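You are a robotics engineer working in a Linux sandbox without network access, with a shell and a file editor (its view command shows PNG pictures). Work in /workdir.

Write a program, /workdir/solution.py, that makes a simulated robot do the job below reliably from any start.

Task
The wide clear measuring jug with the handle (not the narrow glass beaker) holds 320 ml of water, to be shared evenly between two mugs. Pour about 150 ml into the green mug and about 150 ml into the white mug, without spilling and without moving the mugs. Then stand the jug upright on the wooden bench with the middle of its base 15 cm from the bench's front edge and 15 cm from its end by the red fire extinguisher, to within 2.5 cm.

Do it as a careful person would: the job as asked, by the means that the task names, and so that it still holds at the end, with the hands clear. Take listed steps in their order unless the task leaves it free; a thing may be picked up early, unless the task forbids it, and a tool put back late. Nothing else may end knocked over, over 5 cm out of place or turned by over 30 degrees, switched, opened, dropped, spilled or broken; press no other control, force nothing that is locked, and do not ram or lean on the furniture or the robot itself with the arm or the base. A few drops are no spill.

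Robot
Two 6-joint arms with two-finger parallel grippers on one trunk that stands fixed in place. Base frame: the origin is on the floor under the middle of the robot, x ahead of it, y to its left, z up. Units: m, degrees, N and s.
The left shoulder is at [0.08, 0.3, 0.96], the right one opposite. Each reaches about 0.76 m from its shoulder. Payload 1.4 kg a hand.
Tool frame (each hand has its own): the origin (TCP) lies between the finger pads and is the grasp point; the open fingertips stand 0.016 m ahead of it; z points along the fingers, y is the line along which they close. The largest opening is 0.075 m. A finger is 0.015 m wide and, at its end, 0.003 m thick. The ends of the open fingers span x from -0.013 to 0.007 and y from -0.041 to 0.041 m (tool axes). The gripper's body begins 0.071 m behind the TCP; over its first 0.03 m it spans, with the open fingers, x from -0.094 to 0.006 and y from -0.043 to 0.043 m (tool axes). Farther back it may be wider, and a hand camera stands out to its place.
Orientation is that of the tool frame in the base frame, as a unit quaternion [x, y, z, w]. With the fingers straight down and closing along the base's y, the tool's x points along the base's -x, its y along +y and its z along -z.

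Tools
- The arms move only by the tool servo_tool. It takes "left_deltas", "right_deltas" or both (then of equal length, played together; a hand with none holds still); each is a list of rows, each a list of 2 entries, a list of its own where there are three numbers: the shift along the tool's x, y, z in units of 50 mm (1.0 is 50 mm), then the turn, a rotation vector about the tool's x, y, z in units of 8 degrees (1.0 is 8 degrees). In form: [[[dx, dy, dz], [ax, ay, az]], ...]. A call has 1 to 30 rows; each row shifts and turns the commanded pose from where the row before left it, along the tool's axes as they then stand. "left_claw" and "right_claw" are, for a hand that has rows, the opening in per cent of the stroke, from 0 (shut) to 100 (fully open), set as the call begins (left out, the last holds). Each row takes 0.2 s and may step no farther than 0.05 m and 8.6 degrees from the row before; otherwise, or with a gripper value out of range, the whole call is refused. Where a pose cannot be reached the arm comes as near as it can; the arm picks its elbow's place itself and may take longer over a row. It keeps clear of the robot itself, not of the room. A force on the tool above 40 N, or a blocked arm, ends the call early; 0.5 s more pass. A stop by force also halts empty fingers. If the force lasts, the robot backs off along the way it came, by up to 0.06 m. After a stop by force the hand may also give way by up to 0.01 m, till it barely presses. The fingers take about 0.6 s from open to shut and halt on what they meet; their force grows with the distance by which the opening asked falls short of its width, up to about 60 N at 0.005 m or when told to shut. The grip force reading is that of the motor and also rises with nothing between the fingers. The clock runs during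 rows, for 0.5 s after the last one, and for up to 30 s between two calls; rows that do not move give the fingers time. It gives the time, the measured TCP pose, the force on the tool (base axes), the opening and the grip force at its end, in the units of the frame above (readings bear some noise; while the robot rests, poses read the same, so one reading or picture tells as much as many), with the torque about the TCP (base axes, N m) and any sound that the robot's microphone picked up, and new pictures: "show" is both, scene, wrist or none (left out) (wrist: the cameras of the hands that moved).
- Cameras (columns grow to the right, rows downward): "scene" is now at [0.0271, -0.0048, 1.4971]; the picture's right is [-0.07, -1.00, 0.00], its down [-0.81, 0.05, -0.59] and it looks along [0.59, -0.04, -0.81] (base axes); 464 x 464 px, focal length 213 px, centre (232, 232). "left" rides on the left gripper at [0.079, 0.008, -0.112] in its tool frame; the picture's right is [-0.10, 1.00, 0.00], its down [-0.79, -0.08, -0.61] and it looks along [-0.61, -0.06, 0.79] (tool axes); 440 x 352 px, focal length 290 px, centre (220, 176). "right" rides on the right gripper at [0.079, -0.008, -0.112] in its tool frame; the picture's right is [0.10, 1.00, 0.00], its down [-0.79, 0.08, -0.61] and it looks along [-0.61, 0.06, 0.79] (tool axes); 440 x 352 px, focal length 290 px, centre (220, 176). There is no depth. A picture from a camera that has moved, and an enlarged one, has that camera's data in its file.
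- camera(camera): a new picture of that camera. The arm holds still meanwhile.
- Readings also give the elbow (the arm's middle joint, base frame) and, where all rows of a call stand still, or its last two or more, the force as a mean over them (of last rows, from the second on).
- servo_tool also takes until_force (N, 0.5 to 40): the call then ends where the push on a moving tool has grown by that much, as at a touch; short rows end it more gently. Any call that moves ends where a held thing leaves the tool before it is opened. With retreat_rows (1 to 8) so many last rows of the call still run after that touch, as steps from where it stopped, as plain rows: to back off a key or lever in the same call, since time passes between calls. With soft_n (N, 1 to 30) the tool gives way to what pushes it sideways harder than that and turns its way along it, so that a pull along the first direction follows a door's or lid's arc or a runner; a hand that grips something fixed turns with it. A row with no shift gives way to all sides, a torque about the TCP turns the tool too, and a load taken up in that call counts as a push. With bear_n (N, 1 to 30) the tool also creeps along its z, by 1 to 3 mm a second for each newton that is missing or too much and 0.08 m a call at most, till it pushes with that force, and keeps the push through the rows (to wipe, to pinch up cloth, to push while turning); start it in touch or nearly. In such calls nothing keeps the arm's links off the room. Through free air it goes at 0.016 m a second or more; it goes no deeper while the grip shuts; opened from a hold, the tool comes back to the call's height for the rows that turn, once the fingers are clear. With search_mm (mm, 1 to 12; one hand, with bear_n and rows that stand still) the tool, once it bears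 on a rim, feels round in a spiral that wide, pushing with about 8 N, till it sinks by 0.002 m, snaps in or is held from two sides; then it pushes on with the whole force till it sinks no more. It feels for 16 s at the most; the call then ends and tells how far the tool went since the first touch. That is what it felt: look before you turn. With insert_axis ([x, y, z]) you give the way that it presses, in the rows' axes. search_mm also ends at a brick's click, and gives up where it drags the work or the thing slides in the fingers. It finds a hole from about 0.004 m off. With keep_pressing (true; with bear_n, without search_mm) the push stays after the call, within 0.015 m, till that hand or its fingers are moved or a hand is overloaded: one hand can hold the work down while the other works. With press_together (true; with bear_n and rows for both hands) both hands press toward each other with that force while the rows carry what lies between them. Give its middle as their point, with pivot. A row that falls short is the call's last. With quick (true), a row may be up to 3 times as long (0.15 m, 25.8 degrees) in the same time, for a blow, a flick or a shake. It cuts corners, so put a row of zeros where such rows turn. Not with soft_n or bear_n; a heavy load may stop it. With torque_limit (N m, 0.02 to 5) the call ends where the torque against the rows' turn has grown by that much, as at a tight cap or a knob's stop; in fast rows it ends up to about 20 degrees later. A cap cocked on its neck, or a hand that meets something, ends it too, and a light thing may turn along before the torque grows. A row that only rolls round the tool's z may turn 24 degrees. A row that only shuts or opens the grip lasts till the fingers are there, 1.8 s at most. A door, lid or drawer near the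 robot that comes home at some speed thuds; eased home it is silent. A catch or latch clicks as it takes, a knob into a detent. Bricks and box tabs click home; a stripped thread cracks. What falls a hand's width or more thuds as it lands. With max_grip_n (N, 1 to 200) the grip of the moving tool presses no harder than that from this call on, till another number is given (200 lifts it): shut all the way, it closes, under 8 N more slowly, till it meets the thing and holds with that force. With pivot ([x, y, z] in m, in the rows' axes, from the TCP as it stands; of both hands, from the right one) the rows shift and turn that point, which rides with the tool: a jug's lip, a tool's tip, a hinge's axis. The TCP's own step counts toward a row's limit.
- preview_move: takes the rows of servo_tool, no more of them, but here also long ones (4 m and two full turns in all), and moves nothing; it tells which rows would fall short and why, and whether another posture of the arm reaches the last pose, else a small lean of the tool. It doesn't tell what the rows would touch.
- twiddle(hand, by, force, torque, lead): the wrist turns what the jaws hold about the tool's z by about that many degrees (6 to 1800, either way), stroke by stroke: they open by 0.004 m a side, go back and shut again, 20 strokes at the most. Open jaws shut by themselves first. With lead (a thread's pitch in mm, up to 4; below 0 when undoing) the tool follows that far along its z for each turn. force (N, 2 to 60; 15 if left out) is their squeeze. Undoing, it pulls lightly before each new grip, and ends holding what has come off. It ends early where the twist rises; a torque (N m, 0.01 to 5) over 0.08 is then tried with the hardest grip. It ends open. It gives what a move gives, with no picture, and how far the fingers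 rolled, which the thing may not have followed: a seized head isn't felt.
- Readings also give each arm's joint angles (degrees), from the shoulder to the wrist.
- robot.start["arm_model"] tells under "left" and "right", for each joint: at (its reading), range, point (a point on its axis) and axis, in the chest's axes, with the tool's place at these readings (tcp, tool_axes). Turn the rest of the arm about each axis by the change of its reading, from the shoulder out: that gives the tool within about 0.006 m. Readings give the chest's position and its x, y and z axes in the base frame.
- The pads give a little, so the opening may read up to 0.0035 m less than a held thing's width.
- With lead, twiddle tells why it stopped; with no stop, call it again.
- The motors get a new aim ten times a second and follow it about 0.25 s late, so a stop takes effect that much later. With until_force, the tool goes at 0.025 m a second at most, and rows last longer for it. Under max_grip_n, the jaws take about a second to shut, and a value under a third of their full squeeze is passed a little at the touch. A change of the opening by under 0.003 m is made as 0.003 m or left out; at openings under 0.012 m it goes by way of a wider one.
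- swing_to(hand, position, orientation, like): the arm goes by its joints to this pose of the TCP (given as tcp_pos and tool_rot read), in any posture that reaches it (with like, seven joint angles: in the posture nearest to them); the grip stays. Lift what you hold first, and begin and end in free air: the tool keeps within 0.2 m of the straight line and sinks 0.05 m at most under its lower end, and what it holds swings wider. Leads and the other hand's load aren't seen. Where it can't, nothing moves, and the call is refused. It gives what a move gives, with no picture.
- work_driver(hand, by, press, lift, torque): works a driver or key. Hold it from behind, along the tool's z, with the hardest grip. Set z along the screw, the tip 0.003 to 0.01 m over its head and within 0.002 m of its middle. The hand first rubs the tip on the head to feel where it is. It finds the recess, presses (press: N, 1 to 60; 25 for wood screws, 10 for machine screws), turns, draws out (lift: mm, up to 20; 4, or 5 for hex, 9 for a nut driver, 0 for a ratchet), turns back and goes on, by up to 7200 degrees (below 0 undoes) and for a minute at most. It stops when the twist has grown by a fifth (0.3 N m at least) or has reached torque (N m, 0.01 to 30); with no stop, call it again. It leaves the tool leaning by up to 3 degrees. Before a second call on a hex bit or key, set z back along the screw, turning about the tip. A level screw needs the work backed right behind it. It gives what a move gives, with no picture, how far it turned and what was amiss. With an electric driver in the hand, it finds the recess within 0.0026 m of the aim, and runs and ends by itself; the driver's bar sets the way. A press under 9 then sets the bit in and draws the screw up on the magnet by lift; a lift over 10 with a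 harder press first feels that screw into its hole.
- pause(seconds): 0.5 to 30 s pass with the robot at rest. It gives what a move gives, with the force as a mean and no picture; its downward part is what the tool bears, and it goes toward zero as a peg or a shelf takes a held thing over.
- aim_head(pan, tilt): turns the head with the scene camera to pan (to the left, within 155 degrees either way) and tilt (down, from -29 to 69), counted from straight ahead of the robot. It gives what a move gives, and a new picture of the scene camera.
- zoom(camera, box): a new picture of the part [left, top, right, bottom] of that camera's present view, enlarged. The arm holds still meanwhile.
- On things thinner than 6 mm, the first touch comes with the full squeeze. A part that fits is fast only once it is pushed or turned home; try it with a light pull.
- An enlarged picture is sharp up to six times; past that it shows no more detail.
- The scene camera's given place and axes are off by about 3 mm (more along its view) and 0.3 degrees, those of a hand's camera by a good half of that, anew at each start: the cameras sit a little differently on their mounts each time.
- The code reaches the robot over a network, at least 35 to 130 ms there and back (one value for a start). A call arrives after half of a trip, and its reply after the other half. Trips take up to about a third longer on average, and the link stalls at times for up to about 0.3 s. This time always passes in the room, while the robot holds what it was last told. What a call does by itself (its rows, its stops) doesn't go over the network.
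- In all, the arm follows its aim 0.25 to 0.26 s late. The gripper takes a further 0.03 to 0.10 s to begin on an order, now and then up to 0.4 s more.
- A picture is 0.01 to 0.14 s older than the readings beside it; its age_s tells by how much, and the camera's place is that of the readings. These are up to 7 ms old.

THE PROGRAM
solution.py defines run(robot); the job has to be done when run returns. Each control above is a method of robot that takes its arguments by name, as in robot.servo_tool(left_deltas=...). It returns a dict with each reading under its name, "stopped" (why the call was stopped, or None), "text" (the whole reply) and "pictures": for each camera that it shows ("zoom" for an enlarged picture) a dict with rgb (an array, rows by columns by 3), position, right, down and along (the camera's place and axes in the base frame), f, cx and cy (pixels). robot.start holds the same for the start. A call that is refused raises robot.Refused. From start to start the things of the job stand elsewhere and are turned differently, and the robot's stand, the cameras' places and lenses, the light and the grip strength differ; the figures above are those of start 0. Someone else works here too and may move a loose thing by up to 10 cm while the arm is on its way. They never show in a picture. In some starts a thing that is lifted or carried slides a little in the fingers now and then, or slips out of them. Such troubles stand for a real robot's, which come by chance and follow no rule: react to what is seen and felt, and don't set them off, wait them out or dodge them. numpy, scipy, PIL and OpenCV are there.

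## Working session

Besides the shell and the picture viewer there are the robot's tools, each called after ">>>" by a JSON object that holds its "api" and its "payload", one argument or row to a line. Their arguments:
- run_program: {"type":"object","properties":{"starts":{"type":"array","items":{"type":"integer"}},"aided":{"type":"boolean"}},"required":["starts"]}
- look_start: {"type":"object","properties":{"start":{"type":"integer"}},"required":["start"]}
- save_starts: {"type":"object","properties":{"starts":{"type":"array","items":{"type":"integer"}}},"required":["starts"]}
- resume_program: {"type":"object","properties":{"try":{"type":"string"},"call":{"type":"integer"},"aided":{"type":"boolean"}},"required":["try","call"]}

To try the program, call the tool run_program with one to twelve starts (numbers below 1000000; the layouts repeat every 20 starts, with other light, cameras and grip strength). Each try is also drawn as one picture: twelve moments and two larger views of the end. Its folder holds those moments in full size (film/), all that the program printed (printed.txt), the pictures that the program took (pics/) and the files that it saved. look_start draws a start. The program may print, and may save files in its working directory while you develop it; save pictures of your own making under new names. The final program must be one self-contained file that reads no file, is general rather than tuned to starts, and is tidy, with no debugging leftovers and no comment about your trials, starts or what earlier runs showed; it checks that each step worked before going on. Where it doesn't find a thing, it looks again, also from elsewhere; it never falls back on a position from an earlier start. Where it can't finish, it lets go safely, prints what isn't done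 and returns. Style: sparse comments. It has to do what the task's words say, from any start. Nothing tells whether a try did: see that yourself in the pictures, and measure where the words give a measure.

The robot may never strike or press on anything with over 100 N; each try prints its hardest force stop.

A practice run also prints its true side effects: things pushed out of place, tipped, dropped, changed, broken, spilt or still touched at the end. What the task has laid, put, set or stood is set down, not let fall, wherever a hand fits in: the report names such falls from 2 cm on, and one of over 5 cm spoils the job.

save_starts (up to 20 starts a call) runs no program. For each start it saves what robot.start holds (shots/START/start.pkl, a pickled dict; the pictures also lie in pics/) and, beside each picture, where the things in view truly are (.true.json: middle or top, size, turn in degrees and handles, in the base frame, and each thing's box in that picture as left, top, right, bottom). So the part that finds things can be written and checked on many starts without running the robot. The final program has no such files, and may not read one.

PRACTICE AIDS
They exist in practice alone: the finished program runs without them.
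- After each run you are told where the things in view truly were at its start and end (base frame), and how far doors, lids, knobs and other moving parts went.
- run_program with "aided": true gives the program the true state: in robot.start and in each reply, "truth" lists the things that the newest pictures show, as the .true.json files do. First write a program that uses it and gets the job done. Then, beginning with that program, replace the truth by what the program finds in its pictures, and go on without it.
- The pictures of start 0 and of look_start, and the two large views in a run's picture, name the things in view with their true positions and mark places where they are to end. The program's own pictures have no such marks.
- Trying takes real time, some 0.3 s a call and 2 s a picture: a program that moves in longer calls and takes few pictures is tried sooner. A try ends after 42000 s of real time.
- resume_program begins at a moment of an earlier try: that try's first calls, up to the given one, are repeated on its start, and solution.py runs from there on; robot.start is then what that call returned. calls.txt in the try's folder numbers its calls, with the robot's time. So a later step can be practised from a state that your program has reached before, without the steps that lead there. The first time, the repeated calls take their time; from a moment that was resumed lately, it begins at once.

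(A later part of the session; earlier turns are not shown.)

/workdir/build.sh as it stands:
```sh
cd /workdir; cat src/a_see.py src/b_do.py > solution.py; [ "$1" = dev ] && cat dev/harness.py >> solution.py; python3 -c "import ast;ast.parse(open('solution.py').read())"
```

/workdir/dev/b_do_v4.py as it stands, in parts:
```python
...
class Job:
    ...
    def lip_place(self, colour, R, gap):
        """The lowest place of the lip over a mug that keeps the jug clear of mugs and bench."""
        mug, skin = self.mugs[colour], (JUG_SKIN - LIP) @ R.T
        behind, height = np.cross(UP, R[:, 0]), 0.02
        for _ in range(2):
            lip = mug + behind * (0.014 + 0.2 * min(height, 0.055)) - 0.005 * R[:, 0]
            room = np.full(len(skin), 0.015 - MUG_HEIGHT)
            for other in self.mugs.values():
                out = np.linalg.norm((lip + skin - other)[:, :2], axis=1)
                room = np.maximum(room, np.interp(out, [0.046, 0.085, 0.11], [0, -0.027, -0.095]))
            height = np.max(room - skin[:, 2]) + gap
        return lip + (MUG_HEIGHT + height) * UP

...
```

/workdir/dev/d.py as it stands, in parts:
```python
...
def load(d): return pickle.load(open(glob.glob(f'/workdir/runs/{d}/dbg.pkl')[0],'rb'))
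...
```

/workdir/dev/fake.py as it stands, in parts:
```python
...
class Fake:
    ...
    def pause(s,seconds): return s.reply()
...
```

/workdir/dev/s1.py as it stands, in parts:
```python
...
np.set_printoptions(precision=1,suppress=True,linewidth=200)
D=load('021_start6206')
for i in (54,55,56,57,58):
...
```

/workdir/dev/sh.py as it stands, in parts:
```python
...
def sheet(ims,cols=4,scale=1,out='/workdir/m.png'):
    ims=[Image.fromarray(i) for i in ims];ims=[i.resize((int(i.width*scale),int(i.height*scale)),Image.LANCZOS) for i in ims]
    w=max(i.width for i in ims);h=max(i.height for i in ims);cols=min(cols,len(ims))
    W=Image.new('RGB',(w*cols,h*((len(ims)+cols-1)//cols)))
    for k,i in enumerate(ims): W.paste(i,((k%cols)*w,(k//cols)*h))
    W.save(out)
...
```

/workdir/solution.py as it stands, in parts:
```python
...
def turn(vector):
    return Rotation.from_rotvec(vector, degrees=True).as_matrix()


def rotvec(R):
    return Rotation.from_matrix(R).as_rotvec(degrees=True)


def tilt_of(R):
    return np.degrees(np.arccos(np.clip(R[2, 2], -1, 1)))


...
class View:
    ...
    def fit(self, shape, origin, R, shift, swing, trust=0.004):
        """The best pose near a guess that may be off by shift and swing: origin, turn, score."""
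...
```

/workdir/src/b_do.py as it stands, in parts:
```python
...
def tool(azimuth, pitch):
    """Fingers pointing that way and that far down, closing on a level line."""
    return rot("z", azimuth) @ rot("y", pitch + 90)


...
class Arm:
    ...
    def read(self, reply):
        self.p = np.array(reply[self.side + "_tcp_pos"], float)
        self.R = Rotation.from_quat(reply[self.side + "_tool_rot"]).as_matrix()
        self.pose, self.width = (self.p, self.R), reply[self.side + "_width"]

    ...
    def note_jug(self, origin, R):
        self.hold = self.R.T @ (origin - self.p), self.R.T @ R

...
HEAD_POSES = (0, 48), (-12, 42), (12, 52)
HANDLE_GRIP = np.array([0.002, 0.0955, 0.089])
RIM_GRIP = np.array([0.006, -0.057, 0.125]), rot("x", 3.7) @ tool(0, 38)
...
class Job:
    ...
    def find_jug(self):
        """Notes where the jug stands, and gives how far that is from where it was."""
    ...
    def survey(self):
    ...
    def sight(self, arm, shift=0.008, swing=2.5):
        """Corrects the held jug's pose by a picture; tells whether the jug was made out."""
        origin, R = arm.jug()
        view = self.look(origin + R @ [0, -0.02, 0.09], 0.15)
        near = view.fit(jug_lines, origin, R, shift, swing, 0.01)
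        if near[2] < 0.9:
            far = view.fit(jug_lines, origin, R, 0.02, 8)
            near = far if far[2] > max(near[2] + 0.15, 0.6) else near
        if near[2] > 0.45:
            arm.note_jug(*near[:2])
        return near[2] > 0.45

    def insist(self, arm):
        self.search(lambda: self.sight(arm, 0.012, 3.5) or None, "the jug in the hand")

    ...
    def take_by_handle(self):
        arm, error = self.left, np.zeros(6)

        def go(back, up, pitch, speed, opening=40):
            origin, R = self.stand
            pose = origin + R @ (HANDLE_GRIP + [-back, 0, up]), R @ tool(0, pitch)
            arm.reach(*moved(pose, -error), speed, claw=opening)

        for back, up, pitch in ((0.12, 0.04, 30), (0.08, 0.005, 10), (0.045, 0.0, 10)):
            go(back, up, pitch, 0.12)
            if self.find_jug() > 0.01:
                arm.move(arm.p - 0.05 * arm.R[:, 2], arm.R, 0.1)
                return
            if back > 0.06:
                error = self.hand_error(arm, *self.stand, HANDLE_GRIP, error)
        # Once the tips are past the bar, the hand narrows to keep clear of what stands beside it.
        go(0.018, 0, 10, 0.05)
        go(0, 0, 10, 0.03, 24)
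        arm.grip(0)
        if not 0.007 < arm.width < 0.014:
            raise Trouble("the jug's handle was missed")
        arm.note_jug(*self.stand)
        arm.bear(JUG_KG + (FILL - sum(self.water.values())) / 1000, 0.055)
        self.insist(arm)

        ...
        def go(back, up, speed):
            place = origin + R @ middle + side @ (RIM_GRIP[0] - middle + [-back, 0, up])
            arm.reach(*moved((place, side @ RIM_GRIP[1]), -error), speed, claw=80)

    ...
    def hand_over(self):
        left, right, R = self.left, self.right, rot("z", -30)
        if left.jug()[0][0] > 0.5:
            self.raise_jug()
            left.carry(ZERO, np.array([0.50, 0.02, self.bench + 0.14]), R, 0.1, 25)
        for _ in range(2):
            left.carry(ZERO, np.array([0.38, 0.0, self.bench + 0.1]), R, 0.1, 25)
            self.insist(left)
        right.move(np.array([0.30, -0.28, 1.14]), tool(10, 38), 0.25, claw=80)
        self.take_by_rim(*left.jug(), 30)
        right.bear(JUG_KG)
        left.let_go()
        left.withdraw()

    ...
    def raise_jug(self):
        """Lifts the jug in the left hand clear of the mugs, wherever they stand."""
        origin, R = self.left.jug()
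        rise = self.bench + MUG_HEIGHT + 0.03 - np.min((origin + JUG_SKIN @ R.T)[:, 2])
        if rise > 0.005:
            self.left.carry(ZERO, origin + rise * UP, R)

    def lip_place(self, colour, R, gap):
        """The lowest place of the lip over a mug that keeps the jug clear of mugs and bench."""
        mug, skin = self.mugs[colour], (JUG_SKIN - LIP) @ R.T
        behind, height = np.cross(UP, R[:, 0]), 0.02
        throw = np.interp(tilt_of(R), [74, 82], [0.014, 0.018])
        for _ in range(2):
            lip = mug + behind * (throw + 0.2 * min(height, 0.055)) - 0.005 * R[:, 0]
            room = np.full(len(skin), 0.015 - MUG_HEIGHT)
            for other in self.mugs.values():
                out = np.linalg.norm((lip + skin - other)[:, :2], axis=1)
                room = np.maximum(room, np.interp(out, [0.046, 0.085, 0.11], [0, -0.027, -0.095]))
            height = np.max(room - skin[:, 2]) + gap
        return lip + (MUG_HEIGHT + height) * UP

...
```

```bash
cd /workdir && ls runs/021_start7010; python3 dev/d.py '021_start7010' 137,139,149,167,169,179 3 1.0; grep -h "put_down<deliver" runs/01[78]*/dbg.txt | awk 'NR%2==0' | cut -c1-170; for r in runs/01[78]*; do grep -B1 "right 8 err" $r/dbg.txt | tail -2 | head -1 | cut -c1-150; done
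```

```text
calls.txt
dbg.pkl
dbg.txt
film
film.png
pics
printed.txt
solution.py
 94  166.8 FIT sight<put_down<deliver jug score 1.10 at [ 628.  -249.3  886.1] moved [ 1.1 -2.5 -0.2] [0.  0.  0.3] tilt 0.5 yaw -64.0 
 95  157.7 FIT sight<put_down<deliver jug score 1.33 at [ 627.1 -245.6  893.9] moved [-0.  -1.7  0.3] [0.3 0.1 0.6] tilt 0.3 yaw -63.6 
101  169.3 FIT sight<put_down<deliver jug score 1.08 at [ 622.7 -245.6  887.6] moved [ 0.1 -0.2 -0.2] [0.  0.  0.4] tilt 0.1 yaw -63.8 
 98  166.6 FIT sight<put_down<deliver jug score 1.15 at [ 631.  -195.4  896.9] moved [-5.3 -2.1  7.5] [1.  0.5 2.8] tilt 1.0 yaw -60.3 
100  167.8 FIT sight<put_down<deliver jug score 1.26 at [ 630.3 -291.8  886.5] moved [0.6 0.1 0.3] [-0.1 -0.1  0.2] tilt 0.4 yaw -65.4 
101  169.9 FIT sight<put_down<deliver jug score 1.24 at [ 672.4 -242.5  899.4] moved [-2.5  0.   1.1] [0.2 0.1 0.5] tilt 0.4 yaw -59.9 
100  169.9 FIT sight<put_down<deliver jug score 1.11 at [ 623.3 -296.9  892.1] moved [-0.  -1.  -0.1] [-0.1  0.   0.2] tilt 0.7 yaw -65.7 
103  168.7 FIT sight<put_down<deliver jug score 1.09 at [ 619.  -206.6  886.7] moved [-0.2 -3.8 -0.1] [ 0.2 -0.1  0.1] tilt 0.6 yaw -60.9 
101  201.9 FIT sight<put_down<deliver jug score 1.12 at [ 623.6 -240.9  890.2] moved [ 0.3 -0.9 -0.3] [0.  0.  0.6] tilt 0.5 yaw -63.7 
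103  199.4 FIT sight<put_down<deliver jug score 1.33 at [ 622.5 -304.   890.2] moved [ 1.4 -1.3 -1.7] [-0.1 -0.1 -0. ] tilt 0.6 yaw -59.2 
106  205.8 FIT sight<put_down<deliver jug score 1.13 at [ 636.6 -240.   908.3] moved [-0.8  0.6  6.7] [ 0.4 -1.1  0.6] tilt 3.3 yaw -64.4 
100  196.0 FIT sight<put_down<deliver jug score 1.30 at [ 631.7 -299.1  880.4] moved [ 4.6 -1.1 -3.6] [-0.1 -0.2 -0.2] tilt 0.7 yaw -64.0 
 98  184.7 FIT sight<put_down<deliver jug score 1.33 at [ 630.7 -248.   893. ] moved [-1.5  1.   1.8] [ 0.1  0.1 -0.2] tilt 0.7 yaw -65.1 
103  210.7 FIT sight<put_down<deliver jug score 1.34 at [ 624.6 -295.5  888.7] moved [-1.8  0.8  1.1] [-0.2  0.4  0.3] tilt 0.2 yaw -60.4 
105  199.3 FIT sight<put_down<deliver jug score 1.22 at [ 622.  -244.8  886.6] moved [-0.4  0.2  0.9] [-0.1  0.2  0.3] tilt 0.9 yaw -63.3 
102  206.8 FIT sight<put_down<deliver jug score 1.16 at [ 637.8 -248.1  887.8] moved [ 1.8  0.5 -0.8] [-0.  -0.2  0.6] tilt 1.2 yaw -64.6 
 98  195.2 FIT sight<put_down<deliver jug score 1.03 at [ 626.  -195.7  880.8] moved [ 0.5  0.  -0.5] [ 0.1 -0.1  0.4] tilt 0.7 yaw -61.3 
 97  192.7 FIT sight<put_down<deliver jug score 1.36 at [ 640.8 -251.3  887.3] moved [ 2.2  0.3 -0.6] [ 0.2 -0.1  0.2] tilt 0.6 yaw -63.6 
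100  197.5 FIT sight<put_down<deliver jug score 1.32 at [ 626.2 -294.8  884.3] moved [ 0.1  0.7 -0.4] [-0.1  0.1  0. ] tilt 0.8 yaw -64.5 
100  190.7 FIT sight<put_down<deliver jug score 1.15 at [ 637.6 -204.6  889.1] moved [ 5.  -3.5 -5.2] [ 0.1 -0.6  0.4] tilt 1.2 yaw -63.3 
 96  171.3 right 4 err [ 0.2  1.5 -4.7] [-0.5  0.2 -0.1] w 0.0076 tilt 0.6 base z 2 lead 11
 97  162.0 right 4 err [-0.   0.7 -4.1] [-0.2  0.2  0.1] w 0.0076 tilt 0.3 base z 1 lead 16
104  174.9 right 4 err [ 1.9 -0.4  2.3] [-0.2 -0.6  0. ] w 0.0078 tilt 0.6 base z -1 lead 4
101  172.6 right 4 err [ 2.8 -0.4  5.4] [ 0.2 -0.9 -0.1] w 0.0070 tilt 0.9 base z 3 lead 8
102  172.2 right 4 err [ 2.3 -0.1 -2.1] [-0.  -0.1 -0. ] w 0.0071 tilt 0.1 base z -0 lead 16
103  174.3 right 4 err [ 3.  -0.1 -3.4] [-0.2  0.1 -0.1] w 0.0070 tilt 0.3 base z -1 lead 10
103  175.5 right 3 err [ 2.  -0.   3.1] [-0.2 -0.4 -0.1] w 0.0070 tilt 0.4 base z -0 lead 6
106  174.2 right 3 err [2.2 0.5 3.4] [ 0.1 -0.6 -0. ] w 0.0078 tilt 0.6 base z 0 lead 5
103  207.3 right 4 err [ 1.1 -0.2 -3.6] [-0.2  0.2 -0.1] w 0.0070 tilt 0.3 base z -1 lead 12
105  204.4 right 4 err [ 3.4 -0.2  3.3] [-0.2 -0.8 -0.1] w 0.0076 tilt 0.8 base z 2 lead 7
111  214.9 right 4 err [ 2.9  0.5 10. ] [ 0.1 -1.6  0. ] w 0.0069 tilt 1.6 base z 7 lead 20
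102  201.4 right 4 err [ 4.1 -0.8  0.1] [-0.1 -1.  -0.2] w 0.0072 tilt 1.1 base z -3 lead 12
102  192.1 right 3 err [2.1 0.9 5.6] [-0.  -1.2  0.2] w 0.0062 tilt 1.2 base z 2 lead 8
105  216.1 right 4 err [ 0.6  0.1 -1.7] [-0.1  0.4 -0.1] w 0.0070 tilt 0.5 base z -1 lead 16
107  204.2 right 4 err [ 0.7 -0.1 -3.7] [-0.4  0.1  0.1] w 0.0074 tilt 0.4 base z 2 lead 10
104  212.4 right 4 err [ 2.6 -0.3 -4.5] [-0.2  0.4  0.3] w 0.0062 tilt 0.5 base z 1 lead 7
100  201.0 right 4 err [-0.1 -1.1 -4.5] [-0.3  0.4 -0.2] w 0.0079 tilt 0.5 base z 0 lead 15
 99  197.2 right 4 err [ 2.9 -0.7  1.6] [ 0.1 -0.5  0.1] w 0.0068 tilt 0.5 base z 1 lead 10
102  202.9 right 4 err [ 0.4  0.1 -2.2] [-0.   0.   0.1] w 0.0071 tilt 0.0 base z 1 lead 10
101  195.1 right 5 err [  0.8  -1.3 -11.1] [-0.1  1.1  0.3] w 0.0070 tilt 1.1 base z 2 lead 20
```

View /workdir/m.png

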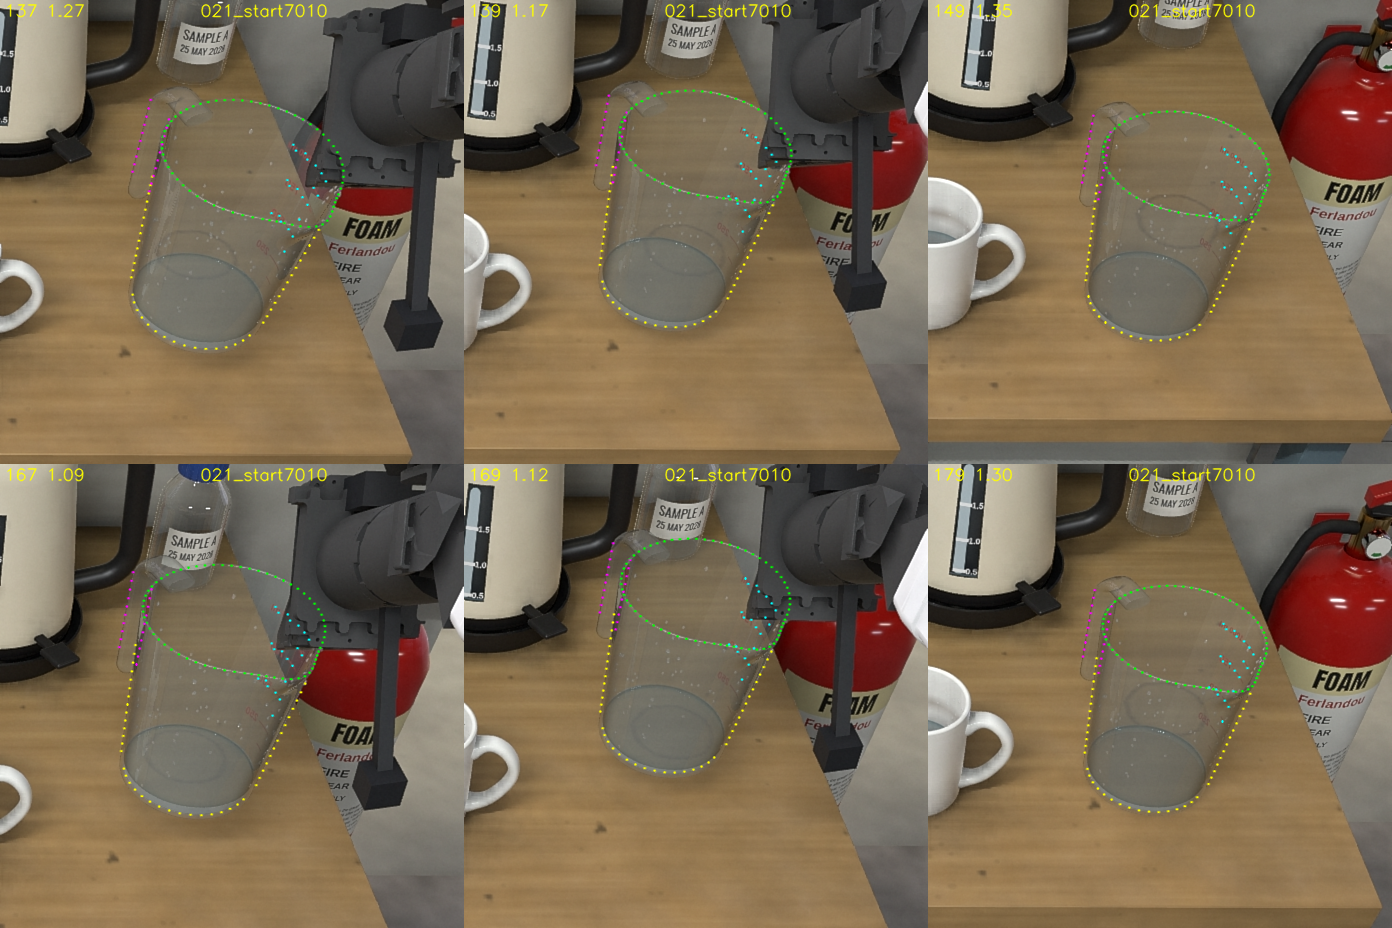

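```bash
cd /workdir && cat runs/021_start7010/printed.txt; ls shots/10 shots/10/pics 2>/dev/null | head -20; python3 - <<'E'
import json,glob
for f in glob.glob('/workdir/shots/10/**/*scene*.true.json',recursive=True):
    T=json.load(open(f))
    T=T if isinstance(T,list) else T.get('things',T)
    for o in T: print({k:o[k] for k in o if k in('name','centre','size','top','yaw')})
E
python3 - <<'E'
import sys;sys.path[:0]=['/workdir/dev','/workdir/src']
from d import *
D=load('021_start7010')
for i in list(range(133,148))+list(range(162,178)):
    n,k,r=D['log'][i]
    if n=='servo_tool': print(i+1,r['right_tcp_pos'],r['right_ft_force'],r['right_ft_torque'],r['right_joint angles'],r['right_width'])
E
```

```text
PUT BACK off 5 yaw 1
Trouble: the jug in the hand was not found
Done: the green mug holds about 147 ml.
Done: the white mug holds about 140 ml.
Done: the jug stands 11 mm from its place.
WATERS g182 105 g158 147 w16 140
FINAL [147, 140] time 385.6 widths 97 97 97 97 97 94 97 97 94 94 94 94 94 74 70 94 94
shots/10:
pics
start.pkl

shots/10/pics:
000_left.json
000_left.png
000_left.true.json
000_right.json
000_right.png
000_right.true.json
000_scene.json
000_scene.png
000_scene.true.json
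{'name': 'measuring jug', 'centre': [0.652, 0.246, 0.932], 'size': [0.173, 0.12, 0.145], 'yaw': 90.0}
{'name': 'mug', 'centre': [0.623, 0.078, 0.907], 'size': [0.116, 0.078, 0.095], 'yaw': -5.0}
{'name': 'mug', 'centre': [0.651, -0.072, 0.907], 'size': [0.116, 0.078, 0.095], 'yaw': -100.0}
{'name': 'wash bench', 'top': [0.84, 0.16, 0.86], 'size': [1.06, 0.56], 'yaw': -90.0}
{'name': 'teaspoon', 'centre': [0.71, 0.5, 0.867], 'size': [0.14, 0.029, 0.014], 'yaw': -180.0}
134 [0.4172, -0.0624, 1.1065] [-2.5, -0.5, -5.0] [-0.05, -0.15, -0.07] [33.6, 3.3, 0.0, 83.3, 44.4, 90.7, 3.1] 0.007
135 [0.4064, -0.2942, 1.1038] [2.7, 1.5, 0.4] [-0.16, -0.01, -0.1] [-1.2, -13.4, 0.0, 98.6, 46.9, 86.5, 3.8] 0.0062
136 [0.6241, -0.2987, 1.0402] [-6.4, -0.4, -6.1] [-0.06, -0.02, 0.03] [-0.9, 34.0, 0.0, 57.5, 40.2, 87.4, 3.2] 0.0062
138 [0.6638, -0.2901, 1.0038] [-2.4, -0.3, -1.5] [-0.05, 0.09, 0.03] [0.4, 53.2, 0.0, 30.0, 52.5, 88.3, 1.5] 0.0062
140 [0.6613, -0.2896, 0.9897] [-3.6, 0.5, -3.2] [-0.08, -0.08, -0.02] [0.5, 52.6, 0.0, 33.8, 50.8, 88.4, 1.1] 0.0062
141 [0.6609, -0.2895, 0.9814] [6.7, -0.4, 1.6] [-0.07, 0.03, 0.06] [0.5, 50.9, 0.0, 38.9, 47.3, 88.6, 1.4] 0.0062
142 [0.6612, -0.289, 0.9798] [8.2, -1.4, 5.2] [-0.03, 0.11, 0.1] [0.5, 48.6, 0.0, 44.1, 43.2, 88.6, 1.5] 0.0062
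143 [0.6615, -0.2892, 0.9793] [-6.9, 0.0, -0.6] [-0.11, -0.12, 0.05] [0.5, 48.9, 0.0, 43.6, 43.5, 88.6, 1.5] 0.0062
144 [0.6615, -0.289, 0.9788] [-3.1, -0.5, 2.8] [-0.04, -0.01, 0.02] [0.5, 48.8, 0.0, 43.9, 43.3, 88.6, 1.5] 0.0062
145 [0.662, -0.291, 0.9798] [-7.5, 0.6, -3.6] [0.01, -0.15, -0.01] [0.4, 49.0, 0.0, 43.4, 43.5, 88.7, 1.4] 0.0062
146 [0.6621, -0.2905, 0.9802] [-1.5, 0.6, -1.6] [-0.01, 0.01, 0.01] [0.4, 49.0, 0.0, 43.3, 43.5, 88.7, 1.5] 0.0331
147 [0.6227, -0.2917, 1.0471] [0.0, -0.8, -2.1] [-0.01, -0.03, -0.05] [0.3, 41.3, 0.0, 40.9, 54.1, 88.7, 1.4] 0.0331
148 [0.2778, -0.5792, 1.0573] [2.6, -1.3, 2.2] [0.03, 0.03, -0.07] [-53.7, -23.2, 0.0, 124.3, 18.8, 86.3, -1.1] 0.0331
163 [0.6665, -0.2957, 0.989] [-3.2, 0.5, -6.1] [-0.04, -0.07, 0.03] [-0.1, 43.2, 0.0, 54.8, 32.3, 88.7, 1.6] 0.0094
166 [0.6619, -0.2972, 1.0489] [-5.4, -0.1, -4.7] [-0.11, -0.08, -0.03] [-0.2, 44.9, 0.0, 38.5, 45.6, 88.7, 1.5] 0.0094
168 [0.695, -0.3022, 0.9932] [-2.2, 0.9, -0.7] [-0.12, 0.02, -0.02] [-0.8, 62.2, 0.0, 17.6, 51.6, 88.1, 1.3] 0.0094
170 [0.6865, -0.3009, 0.9751] [-8.8, 0.4, -5.1] [-0.12, -0.11, 0.05] [-0.7, 60.0, 0.0, 24.5, 50.2, 87.9, 1.3] 0.0094
171 [0.6887, -0.3006, 0.9782] [-12.9, 0.7, -4.5] [-0.08, -0.18, -0.08] [-0.7, 55.3, 0.0, 34.1, 43.1, 87.8, 1.4] 0.0094
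172 [0.6849, -0.3005, 0.9722] [2.7, 0.1, 1.4] [-0.01, 0.03, 0.03] [-0.7, 55.6, 0.0, 34.2, 44.2, 87.8, 1.4] 0.0094
173 [0.6886, -0.2999, 0.9699] [-6.4, 0.0, -1.2] [0.01, -0.14, 0.0] [-0.7, 54.9, 0.0, 36.7, 41.3, 87.8, 1.4] 0.0094
174 [0.6887, -0.3004, 0.9695] [-11.0, 0.4, -0.3] [0.03, -0.15, -0.03] [-0.7, 55.1, 0.0, 36.2, 41.6, 87.8, 1.5] 0.0094
175 [0.6886, -0.3001, 0.9705] [-2.6, -0.4, -0.8] [0.01, -0.1, -0.02] [-0.7, 54.3, 0.0, 37.8, 40.4, 87.9, 1.4] 0.0094
176 [0.6886, -0.3002, 0.9703] [-2.6, 0.2, -0.3] [0.08, -0.05, 0.01] [-0.7, 54.3, 0.0, 37.8, 40.4, 87.8, 1.3] 0.0335
177 [0.6466, -0.3012, 1.0306] [2.8, -0.4, -0.5] [0.04, -0.06, 0.02] [-0.8, 44.2, 0.0, 41.4, 48.2, 87.8, 1.2] 0.0335
178 [0.2773, -0.5808, 1.0606] [2.8, -3.0, 2.8] [0.04, 0.07, -0.02] [-53.5, -22.9, 0.0, 123.2, 19.7, 86.9, -1.2] 0.0335
```

```bash
cd /workdir && python3 - <<'E'
import sys;sys.path[:0]=['/workdir/dev','/workdir/src']
from d import *
ims=[]
for run,ns in (('021_start6206',(30,)),('021_start3018',(84,)),('021_start7010',(30,81)),('018_start88874',range(27,33)),('018_start40100',range(27,33))):
    for f in load(run)['fits']:
        if f['n'] in ns and 'sight' in f['who'][0]:
            im=f['pic']['rgb'].copy();cv2.putText(im,'%s %d'%(run,f['n']),(4,16),0,.55,(255,255,0),1,cv2.LINE_AA);ims.append(im)
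sheet(ims,3,1.0)
E
for r in 021_start3018 018_start88874 018_start40100; do echo $r; grep "sight" runs/$r/dbg.txt | cut -c1-170 | head -9; done
```

```text
021_start3018
 31   54.1 FIT sight<<lambda><search jug score 1.45 at [592.5 240.1 913. ] moved [-6.9 -0.5 -8.1] [ 2.2  1.8 -3.8] tilt 1.8 yaw -2.9 
 37   67.5 FIT sight<<lambda><search jug score 1.24 at [626.6 243.6 975. ] moved [ 2.2  2.4 -0.5] [-0.3 -0.1  0.2] tilt 36.2 yaw -10.3 
 41   74.2 FIT sight<<lambda><search jug score 1.12 at [633.  252.1 976.9] moved [1.7 1.  0.3] [-0.1 -0.1  0.4] tilt 44.8 yaw -10.1 
 55  113.1 FIT sight<put_down<put_back jug score 1.50 at [564.6 234.4 933.4] moved [ 0.8 -3.7 -0.5] [ 0.3  2.2 -1.2] tilt 1.2 yaw -0.7 
 57  117.3 FIT sight<put_down<put_back jug score 1.40 at [594.2 239.1 880.8] moved [0.2 2.5 0.1] [-0.1 -0.1  0.2] tilt 1.0 yaw 0.7 
 84  169.7 FIT sight<<lambda><search jug score 1.17 at [581.  237.2 917.7] moved [ 21.4  -3.3 -15.5] [ 3.4 16.   1.5] tilt 15.7 yaw 3.0 
 90  186.1 FIT sight<<lambda><search jug score 0.89 at [ 645.4  111.5 1043.1] moved [ 4.9 -0.5  3.4] [-0.3 -0.4  0.6] tilt 57.3 yaw -16.3 
 90  186.1 FIT sight<<lambda><search jug score 0.89 at [ 645.5  111.5 1043.1] moved [ 5.  -0.5  3.3] [-0.3 -0.4  0.6] tilt 57.4 yaw -16.3 
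 94  193.1 FIT sight<<lambda><search jug score 0.90 at [ 639.2  106.2 1028.9] moved [ 0.8 -0.5 -0.9] [-0.1  0.2  0.1] tilt 59.7 yaw -17.8 
018_start88874
 29   49.1 FIT sight<<lambda><search jug score 1.50 at [596.1 238.2 915.8] moved [ 4.5 -2.6 -7. ] [ 0.9  7.1 -1.6] tilt 6.6 yaw -0.3 
 35   61.9 FIT sight<<lambda><search jug score 1.38 at [620.3 273.  981.7] moved [4.8 8.  5.4] [-0.2 -0.3  1.1] tilt 36.3 yaw -7.6 
 39   67.7 FIT sight<<lambda><search jug score 1.18 at [613.6 278.5 961.6] moved [ 4.8  2.3 -0.6] [-0.6 -0.5  1.5] tilt 44.6 yaw -7.3 
 54  105.1 FIT sight<<lambda><search jug score 1.11 at [ 659.9  112.9 1052.8] moved [-0.5 -0.8  2.5] [-0.2  0.3  0.8] tilt 56.8 yaw -21.2 
 58  110.0 FIT sight<<lambda><search jug score 1.01 at [ 662.5  109.9 1041.6] moved [0.  0.3 1.1] [-0.2 -0.1  0.3] tilt 59.7 yaw -21.8 
 67  135.1 FIT sight<<lambda><search jug score 1.46 at [373.4 -10.3 969. ] moved [-17.1 -10.3   3.3] [-0.5 -2.7 -3.7] tilt 3.3 yaw -33.9 
 70  139.0 FIT sight<<lambda><search jug score 1.50 at [375.7  -3.3 966.3] moved [-1.7 -1.8  0.2] [0.  0.  0.6] tilt 1.0 yaw -30.1 
 90  177.7 FIT sight<<lambda><search jug score 1.20 at [380.9 -10.1 969.7] moved [ 4.4 -5.1 -1.6] [0.8 0.5 1.4] tilt 2.6 yaw -28.1 
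 95  188.7 FIT sight<put_down<deliver jug score 1.30 at [ 612.3 -233.2  927.2] moved [ 0.  15.5 -3.2] [ 1.1 -4.4 -2. ] tilt 4.3 yaw -65.1 
018_start40100
 30   48.9 FIT sight<<lambda><search jug score 1.37 at [593.5 179.7 907.2] moved [ 4.  -3.  -9.5] [ 1.1  9.4 -2.1] tilt 9.2 yaw -0.8 
 36   61.3 FIT sight<<lambda><search jug score 1.22 at [673.2 168.3 966.6] moved [-1.1  0.1 -5.7] [-1.2 -2.7 -2.3] tilt 36.2 yaw -17.5 
 40   67.0 FIT sight<<lambda><search jug score 1.08 at [663.5 176.4 964.3] moved [-4.2 -1.8  1.8] [ 0.1  1.  -0.7] tilt 45.1 yaw -16.5 
 55  103.7 FIT sight<<lambda><search jug score 0.78 at [ 644.8   25.1 1055. ] moved [ 1.1  0.8 -1.9] [2.2 1.6 1.2] tilt 58.5 yaw -28.4 
 55  103.7 FIT sight<<lambda><search jug score 0.80 at [ 637.6   27.1 1062.1] moved [-6.6  2.7  1.3] [3.2 0.6 1.2] tilt 59.9 yaw -28.4 
 59  109.1 FIT sight<<lambda><search jug score 0.79 at [ 646.1   17.7 1034.3] moved [-0.1  0.2  0.1] [-0.3  0.7 -0.2] tilt 59.7 yaw -30.0 
 59  109.1 FIT sight<<lambda><search jug score 0.79 at [ 646.    17.7 1034.4] moved [-0.2  0.2  0.1] [-0.2  0.7 -0.3] tilt 59.7 yaw -30.1 
 68  134.9 FIT sight<<lambda><search jug score 1.56 at [388.6  10.1 957.3] moved [10.8  4.7 -5.5] [ 0.1 -0.9  3.4] tilt 1.1 yaw -26.8 
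 71  139.1 FIT sight<<lambda><search jug score 1.55 at [381.2   3.  959.6] moved [ 0.7  0.4 -0.2] [-0.  -0.2  0.1] tilt 0.9 yaw -29.4 
```

View /workdir/m.png

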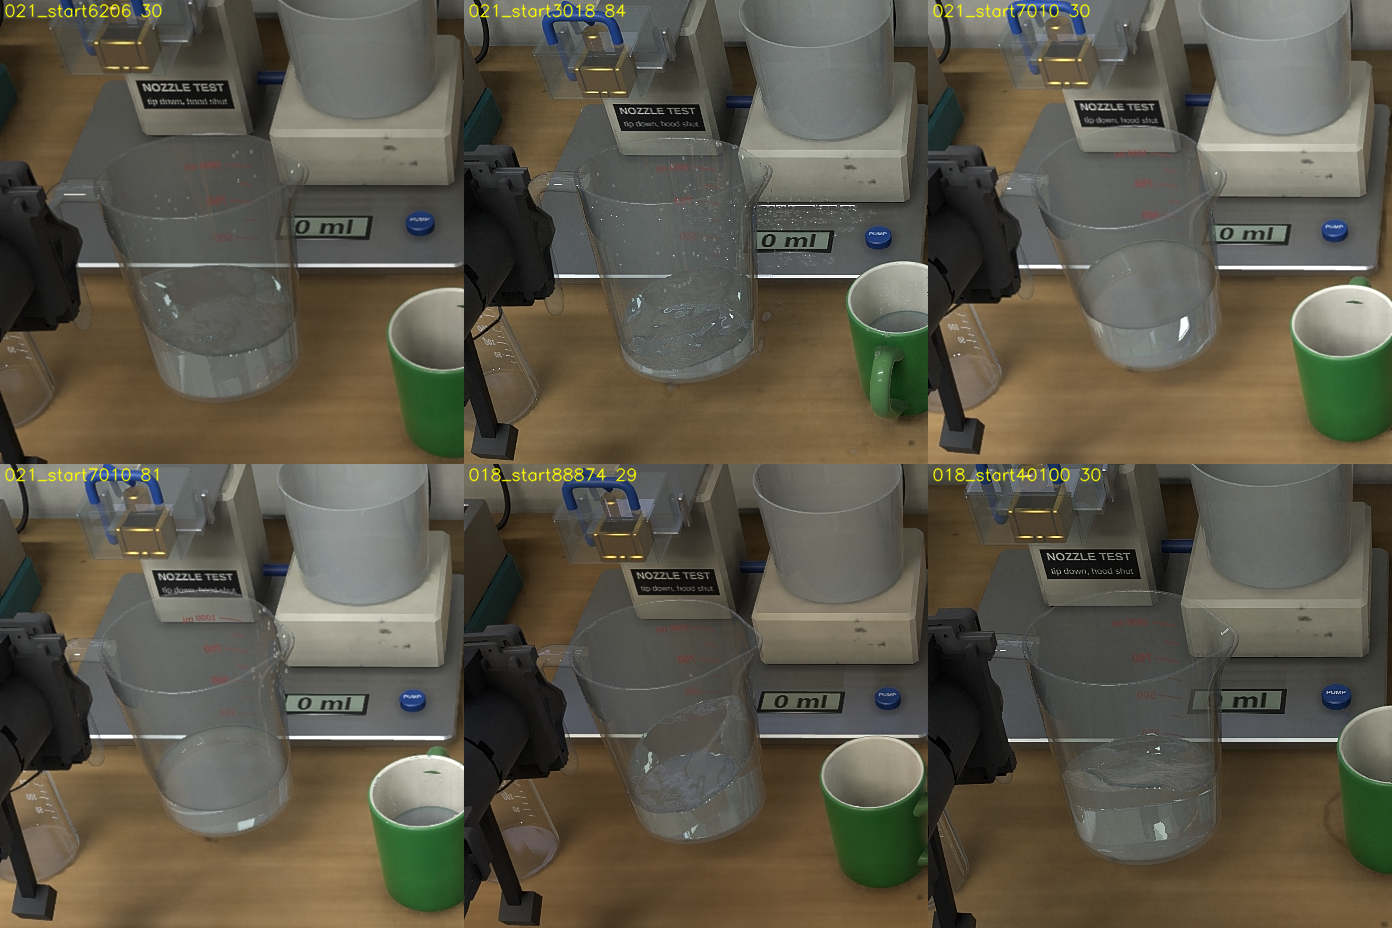

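```bash
cd /workdir && cp src/b_do.py dev/b_do_v5.py && python3 - <<'E'
p='src/b_do.py';s=open(p).read()
def rep(a,b):
    global s
    assert s.count(a)==1,a
    s=s.replace(a,b)
rep('''        near = view.fit(jug_lines, origin, R, shift, swing, 0.01)
        if near[2] < 0.9:
            far = view.fit(jug_lines, origin, R, 0.02, 8)
            near = far if far[2] > max(near[2] + 0.15, 0.6) else near
        if near[2] > 0.45:
            arm.note_jug(*near[:2])
        return near[2] > 0.45
''','''        seen = view.fit(jug_lines, origin, R, shift, swing, 0.01)
        if seen[2] < 0.9:
            # A jug that slides in the fingers may turn far about the line on which they close.
            slides = (turn(angle * arm.R[:, 1]) for angle in (0, 16, -16))
            far = max((view.fit(jug_lines, arm.p + S @ (origin - arm.p), S @ R, 0.018, 7) for S in slides),
                      key=lambda fit: fit[2])
            seen = far if far[2] > max(seen[2] + 0.15, 0.6) else seen
        if seen[2] > 0.45:
            arm.note_jug(*seen[:2])
        return seen[2] > 0.45
''')
rep('''        throw = np.interp(tilt_of(R), [74, 82], [0.014, 0.018])
''','')
rep("(throw + 0.2 *","(0.014 + 0.2 *")
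rep('''        self.raise_jug()
        for name in self.mugs:''','''        self.raise_jug()
        self.sight(arm, 0.012, 3.5)
        for name in self.mugs:''')
rep("HANDLE_GRIP = np.array([0.002, 0.0955, 0.089])","HANDLE_GRIP, HANDLE_PITCH = np.array([0.002, 0.0955, 0.089]), 10")
rep("((0.12, 0.04, 30), (0.08, 0.005, 10), (0.045, 0.0, 10))","((0.12, 0.04, 30), (0.08, 0.005, HANDLE_PITCH), (0.045, 0, HANDLE_PITCH))")
rep("go(0.018, 0, 10, 0.05)","go(0.018, 0, HANDLE_PITCH, 0.05)")
rep("go(0, 0, 10, 0.03, 24)","go(0, 0, HANDLE_PITCH, 0.03, 24)")
open(p,'w').write(s)
E
cat > dev/extra2.py <<'E'

# ---- grip experiment
HANDLE_GRIP, HANDLE_PITCH = np.array([0.001, 0.0955, 0.069]), 20
def _do(s):
    s.survey(); s.find_jug(); s.take_by_handle(); s.raise_jug(); s.insist(s.left)
    s.robot.pause(seconds=2); s.insist(s.left)
    print('hold', [np.round(rotvec(h['hold'][1].T @ tool(0, HANDLE_PITCH).T)).tolist() for h in _HAND if h['hold']])
Job.do = _do
E
sh build.sh dev && cat dev/extra2.py >> solution.py && cat dev/fake.py | head -80
```

```text
import sys,json,glob,pickle;sys.path.insert(0,'/workdir')
import kin,numpy as np
src=open('/workdir/src/a_see.py').read()+open('/workdir/src/b_do.py').read()
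G={};exec(src,G);globals().update({k:v for k,v in G.items() if not k.startswith('__')})
np.set_printoptions(precision=1,suppress=True,linewidth=200)
class Refused(Exception): pass
class Fake:
    Refused=Refused
    def __init__(s,n,block=(),V=False):
        s.start=pickle.load(open(f'/workdir/shots/{n}/start.pkl','rb'));s.V=V
        T=json.load(open(glob.glob(f'/workdir/shots/{n}/pics/*scene*.true.json')[0]));T=T if isinstance(T,list) else T['things']
        g=lambda n:[o for o in T if o['name'].startswith(n)]
        d=lambda o,k:np.r_[np.array(o['centre'][:2])-k*np.array([np.cos(np.radians(o['yaw'])),np.sin(np.radians(o['yaw']))]),.86]
        s.mugs=dict(zip(('green','white'),[d(m,.019) for m in g('mug')]));s.jug=d(g('measuring')[0],.0153),np.eye(3)
        s.goal=np.array(g('wash bench')[0]['top'])-[.16,.41,0]
        s.c={h:(np.array(s.start[h+'_tcp_pos']),Rotation.from_quat(s.start[h+'_tool_rot']).as_matrix()) for h in('left','right')}
        s.m=dict(s.c);s.q={h:np.array(s.start[h+'_joint angles']) for h in s.c};s.w={h:.075 for h in s.c};s.hold={};s.n=0;s.block=block
        s.mg={};s.left=320;s.ml=dict(green=0,white=0);s.clear=9;s.worst=0;s.qmin=99;s.j5=0;s.j7=0
    def reply(s,stopped=None):
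        r=dict(stopped=stopped)
        for h in s.c: r[h+'_tcp_pos']=s.m[h][0];r[h+'_tool_rot']=Rotation.from_matrix(s.m[h][1]).as_quat();r[h+'_width']=s.w[h]
        return r
    def pause(s,seconds): return s.reply()
    def settle(s,h,k=1):
        c=s.c[h]
        if h not in s.hold: s.m[h]=c;return
        if len(s.hold)==2: return
        sag=(0.2+s.left/1000)*LEAD_PER_KG*k*(1.15 if s.m[h][0][0]>.6 and s.left<250 else 1)
        for f in np.linspace(1,0,41):
            m=moved(c,-sag*f);o,R=m[0]+m[1]@s.hold[h][0],m[1]@s.hold[h][1]
            if o[2]>=.8599 or tilt_of(R)>20: break
        s.m[h]=m;s.jug=o,R
        P=o+JUG_SKIN@R.T
        for mu in s.mugs.values():
            s.clear=min(s.clear,np.hypot(np.maximum(np.linalg.norm((P-mu)[:,:2],axis=1)-.039,0),np.maximum(P[:,2]-.955,0)).min())
        eq=np.interp(tilt_of(R),LEFT_AT_TILT[1],LEFT_AT_TILT[0])
        if eq<s.left:
            col=min(s.mugs,key=lambda c:apart(s.mugs[c],o+R@LIP));s.ml[col]+=s.left-eq;s.left=eq
            if s.V: print('      flow',col,round(tilt_of(R),1),(o+R@LIP-s.mugs[col]-[0,0,.095])*1000)
    def servo_tool(s,**k):
        h='left' if 'left_deltas' in k else 'right';rows=k[h+'_deltas'];s.n+=1
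        assert 1<=len(rows)<=30,len(rows)
        cl=k.get(h+'_claw')
        if cl==0: s.w[h]=.0099 if h=='left' else .007;p,R=s.m[h];s.hold[h]=R.T@(s.jug[0]-p),R.T@s.jug[1]
        elif cl: s.w[h]=cl*.00075;s.hold.pop(h,0)
        for i,(d,a) in enumerate(rows):
            assert np.linalg.norm(d)<=1 and np.linalg.norm(a)*8<=8.6,(s.n,d,a)
            p,R=s.c[h];s.c[h]=p+R@np.array(d)*.05,R@turn(np.array(a)*8);s.settle(h)
            if i%4==0 or i==len(rows)-1:
                s.q[h],e=kin.ik(h,*s.c[h],s.q[h]);s.worst=max(s.worst,e);s.qmin=min(s.qmin,s.q[h][3]);s.j5=max(s.j5,abs(s.q[h][4]));s.j7=max(s.j7,abs(s.q[h][6]))
                L=kin.fk(h,s.q[h],links=True);s.mg[s.n]=min(s.mg.get(s.n,(99,))[0],(.5163-np.linalg.norm(L[4]-L[1]))*1000-e),h[0],len(rows)
                if e>1 and s.V: print('   IK',s.n,h,i,e,s.q[h])
        st=None
        if h in s.hold and s.left>250 and s.block and s.c[h][0][2]-s.m[h][0][2]>.047:
            s.c[h]=s.m[h];s.settle(h,.7);st='stopped in row 9: the arm was blocked'
        if s.V: print(s.n,h,len(rows),s.m[h][0]*1000,'jug',s.jug[0]*1000,round(tilt_of(s.jug[1]),1),round(yaw_of(s.jug[1])),'clear %.0f'%(s.clear*1000),st or '')
        return s.reply(st)
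class V:
    def __init__(s,ml): s.ml=ml
    def water_in(s,m): return s.ml
def fm(j,c): j.mugs[c]=j.robot.mugs[c].copy();return V(j.robot.ml[c])
def fj(j): j.stand=j.robot.jug[0].copy(),rot('z',yaw_of(j.robot.jug[1]));return 0
def fg(j): j.goal=j.robot.goal
def sg(j,arm,*a): arm.note_jug(*j.robot.jug);return True
Job.find_mug,Job.find_jug,Job.find_goal,Job.sight=fm,fj,fg,sg
Job.turn_head=lambda j:None;Job.hand_error=lambda j,*a:a[-1]
if __name__=='__main__':
  for n in eval(sys.argv[1]):
    f=Fake(n,block='b' in sys.argv,V='v' in sys.argv);import io,contextlib
    run(f);print(n,'calls',f.n,'clear %.0f'%(f.clear*1000),'ik %.1f'%f.worst,'q4min %.0f j5 %.0f j7 %.0f'%(f.qmin,f.j5,f.j7),' '.join('%d%s%d:%.0f'%(k,v[1],v[2],v[0]) for k,v in f.mg.items() if v[0]<30))
```

>>> {"api": "run_program", "payload": {
  "starts": [6206,88874,40100]
}}

```text
start 6206: the program ran to its end; ended at 67 s after 40 calls; force stops 0; side effects: jug is still touched; picture: runs/022_start6206/film.png
truly, at the start (base frame, m): measuring jug middle [0.589, 0.241, 0.932], turned 90.0 degrees; mug middle [0.577, 0.065, 0.907], turned -16.0 degrees; mug middle [0.604, -0.106, 0.907], turned 174.0 degrees; wash bench top [0.79, 0.16, 0.86], turned -90.0 degrees; lab beaker middle [0.58, 0.4, 0.907], turned 90.0 degrees; teaspoon middle [0.66, 0.5, 0.867], turned -180.0 degrees; kettle switch middle [0.803, -0.177, 0.898], turned to 0.0 degrees (shut 0.0, open 14.0); nozzle rig hood middle [0.789, 0.321, 1.051], turned to -0.0 degrees (shut 0.0, open 100.0)
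truly, at the end (base frame, m): measuring jug middle [0.589, 0.242, 1.062], turned 88.0 degrees; mug middle [0.577, 0.065, 0.907], turned -16.0 degrees; mug middle [0.604, -0.106, 0.907], turned 174.0 degrees; wash bench top [0.79, 0.16, 0.86], turned -90.0 degrees; lab beaker middle [0.58, 0.4, 0.907], turned 90.0 degrees; nozzle rig hood middle [0.789, 0.321, 1.051], turned to -0.0 degrees (shut 0.0, open 100.0); teaspoon middle [0.66, 0.5, 0.867], turned -180.0 degrees; spray nozzle middle [0.56, 0.53, 0.875], turned 90.0 degrees; spray nozzle middle [0.56, 0.59, 0.875], turned 90.0 degrees; nozzle rig middle [0.84, 0.25, 0.949], turned -90.0 degrees; ultrasonic bath middle [0.84, 0.6, 0.915], turned -90.0 degrees
truly, parts that move: kettle switch turns from 0 (shut) to 14 (open) degrees: 0 at the start, 0 to 0 on the way, 0 at the end; nozzle rig hood turns from 0 (shut) to 100 (open) degrees: -0 at the start, -0 to -0 on the way, -0 at the end; nozzle rig pump button slides from 0 (shut) to 4 (open) mm: -0 at the start, -0 to -0 on the way, -0 at the end; ultrasonic bath timer dial turns from 0 (shut) to 90 (open) degrees: 0 at the start, 0 to 0 on the way, 0 at the end; ultrasonic bath start button slides from 0 (shut) to 4 (open) mm: -0 at the start, -0 to -0 on the way, -0 at the end
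hold [[-2.0, 2.0, 3.0], [-2.0, 2.0, 3.0], [-2.0, 2.0, 3.0]]
WATERS
FINAL [0, 0] time 62.6 widths 97 97 97 97

start 88874: the program ran to its end; ended at 67 s after 40 calls; force stops 0; side effects: jug is still touched; picture: runs/022_start88874/film.png
truly, at the start (base frame, m): measuring jug middle [0.603, 0.257, 0.932], turned 90.0 degrees; mug middle [0.574, 0.085, 0.907], turned -113.0 degrees; mug middle [0.584, -0.078, 0.907], turned -122.0 degrees; wash bench top [0.79, 0.16, 0.86], turned -90.0 degrees; lab beaker middle [0.58, 0.4, 0.907], turned 90.0 degrees; teaspoon middle [0.66, 0.5, 0.867], turned -180.0 degrees; nozzle rig hood middle [0.789, 0.321, 1.051], turned to -0.0 degrees (shut 0.0, open 100.0)
truly, at the end (base frame, m): measuring jug middle [0.6, 0.255, 1.058], turned 91.0 degrees; mug middle [0.574, 0.085, 0.907], turned -113.0 degrees; mug middle [0.584, -0.078, 0.907], turned -122.0 degrees; wash bench top [0.79, 0.16, 0.86], turned -90.0 degrees; lab beaker middle [0.58, 0.4, 0.907], turned 90.0 degrees; nozzle rig hood middle [0.789, 0.321, 1.051], turned to -0.0 degrees (shut 0.0, open 100.0); teaspoon middle [0.66, 0.5, 0.867], turned -180.0 degrees; spray nozzle middle [0.56, 0.53, 0.875], turned 90.0 degrees; nozzle rig pump button middle [0.755, 0.11, 0.877], slid to -0.0 (shut 0.0, open 0.004); nozzle rig middle [0.84, 0.25, 0.949], turned -90.0 degrees; ultrasonic bath middle [0.84, 0.6, 0.915], turned -90.0 degrees
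truly, parts that move: nozzle rig hood turns from 0 (shut) to 100 (open) degrees: -0 at the start, -0 to -0 on the way, -0 at the end; nozzle rig pump button slides from 0 (shut) to 4 (open) mm: -0 at the start, -0 to -0 on the way, -0 at the end; ultrasonic bath start button slides from 0 (shut) to 4 (open) mm: -0 at the start, -0 to -0 on the way, -0 at the end
hold [[-1.0, 4.0, 1.0], [-1.0, 4.0, 0.0], [-1.0, 4.0, 0.0]]
WATERS
FINAL [0, 0] time 62.7 widths 95 95 95 95

start 40100: the program ran to its end; ended at 69 s after 41 calls; force stops 0; side effects: jug is still touched; picture: runs/022_start40100/film.png
truly, at the start (base frame, m): measuring jug middle [0.61, 0.197, 0.932], turned 90.0 degrees; mug middle [0.605, -0.003, 0.907], turned -131.0 degrees; mug middle [0.541, -0.139, 0.907], turned 165.0 degrees; wash bench top [0.79, 0.11, 0.86], turned -90.0 degrees; lab beaker middle [0.58, 0.35, 0.907], turned 90.0 degrees; spray nozzle middle [0.56, 0.48, 0.875], turned 90.0 degrees; kettle switch middle [0.803, -0.227, 0.898], turned to 0.0 degrees (shut 0.0, open 14.0); nozzle rig hood middle [0.789, 0.271, 1.051], turned to -0.0 degrees (shut 0.0, open 100.0)
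truly, at the end (base frame, m): measuring jug middle [0.611, 0.196, 1.06], turned 89.0 degrees; mug middle [0.605, -0.003, 0.907], turned -131.0 degrees; mug middle [0.541, -0.139, 0.907], turned 165.0 degrees; wash bench top [0.79, 0.11, 0.86], turned -90.0 degrees; lab beaker middle [0.58, 0.35, 0.907], turned 90.0 degrees; nozzle rig hood middle [0.789, 0.271, 1.051], turned to -0.0 degrees (shut 0.0, open 100.0); teaspoon middle [0.66, 0.45, 0.867], turned -180.0 degrees; spray nozzle middle [0.56, 0.48, 0.875], turned 90.0 degrees; nozzle rig middle [0.84, 0.2, 0.949], turned -90.0 degrees; ultrasonic bath middle [0.84, 0.55, 0.915], turned -90.0 degrees
truly, parts that move: kettle switch turns from 0 (shut) to 14 (open) degrees: 0 at the start, 0 to 0 on the way, 0 at the end; nozzle rig hood turns from 0 (shut) to 100 (open) degrees: -0 at the start, -0 to -0 on the way, -0 at the end; ultrasonic bath start button slides from 0 (shut) to 4 (open) mm: -0 at the start, -0 to -0 on the way, -0 at the end; nozzle rig pump button slides from 0 (shut) to 4 (open) mm: -0 at the start, -0 to -0 on the way, -0 at the end; ultrasonic bath timer dial turns from 0 (shut) to 90 (open) degrees: 0 at the start, 0 to 0 on the way, 0 at the end
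hold [[-1.0, -1.0, 1.0], [-1.0, -1.0, 1.0], [-1.0, -1.0, 1.0]]
WATERS
FINAL [0, 0] time 64.7 widths 96 96 96 96
```

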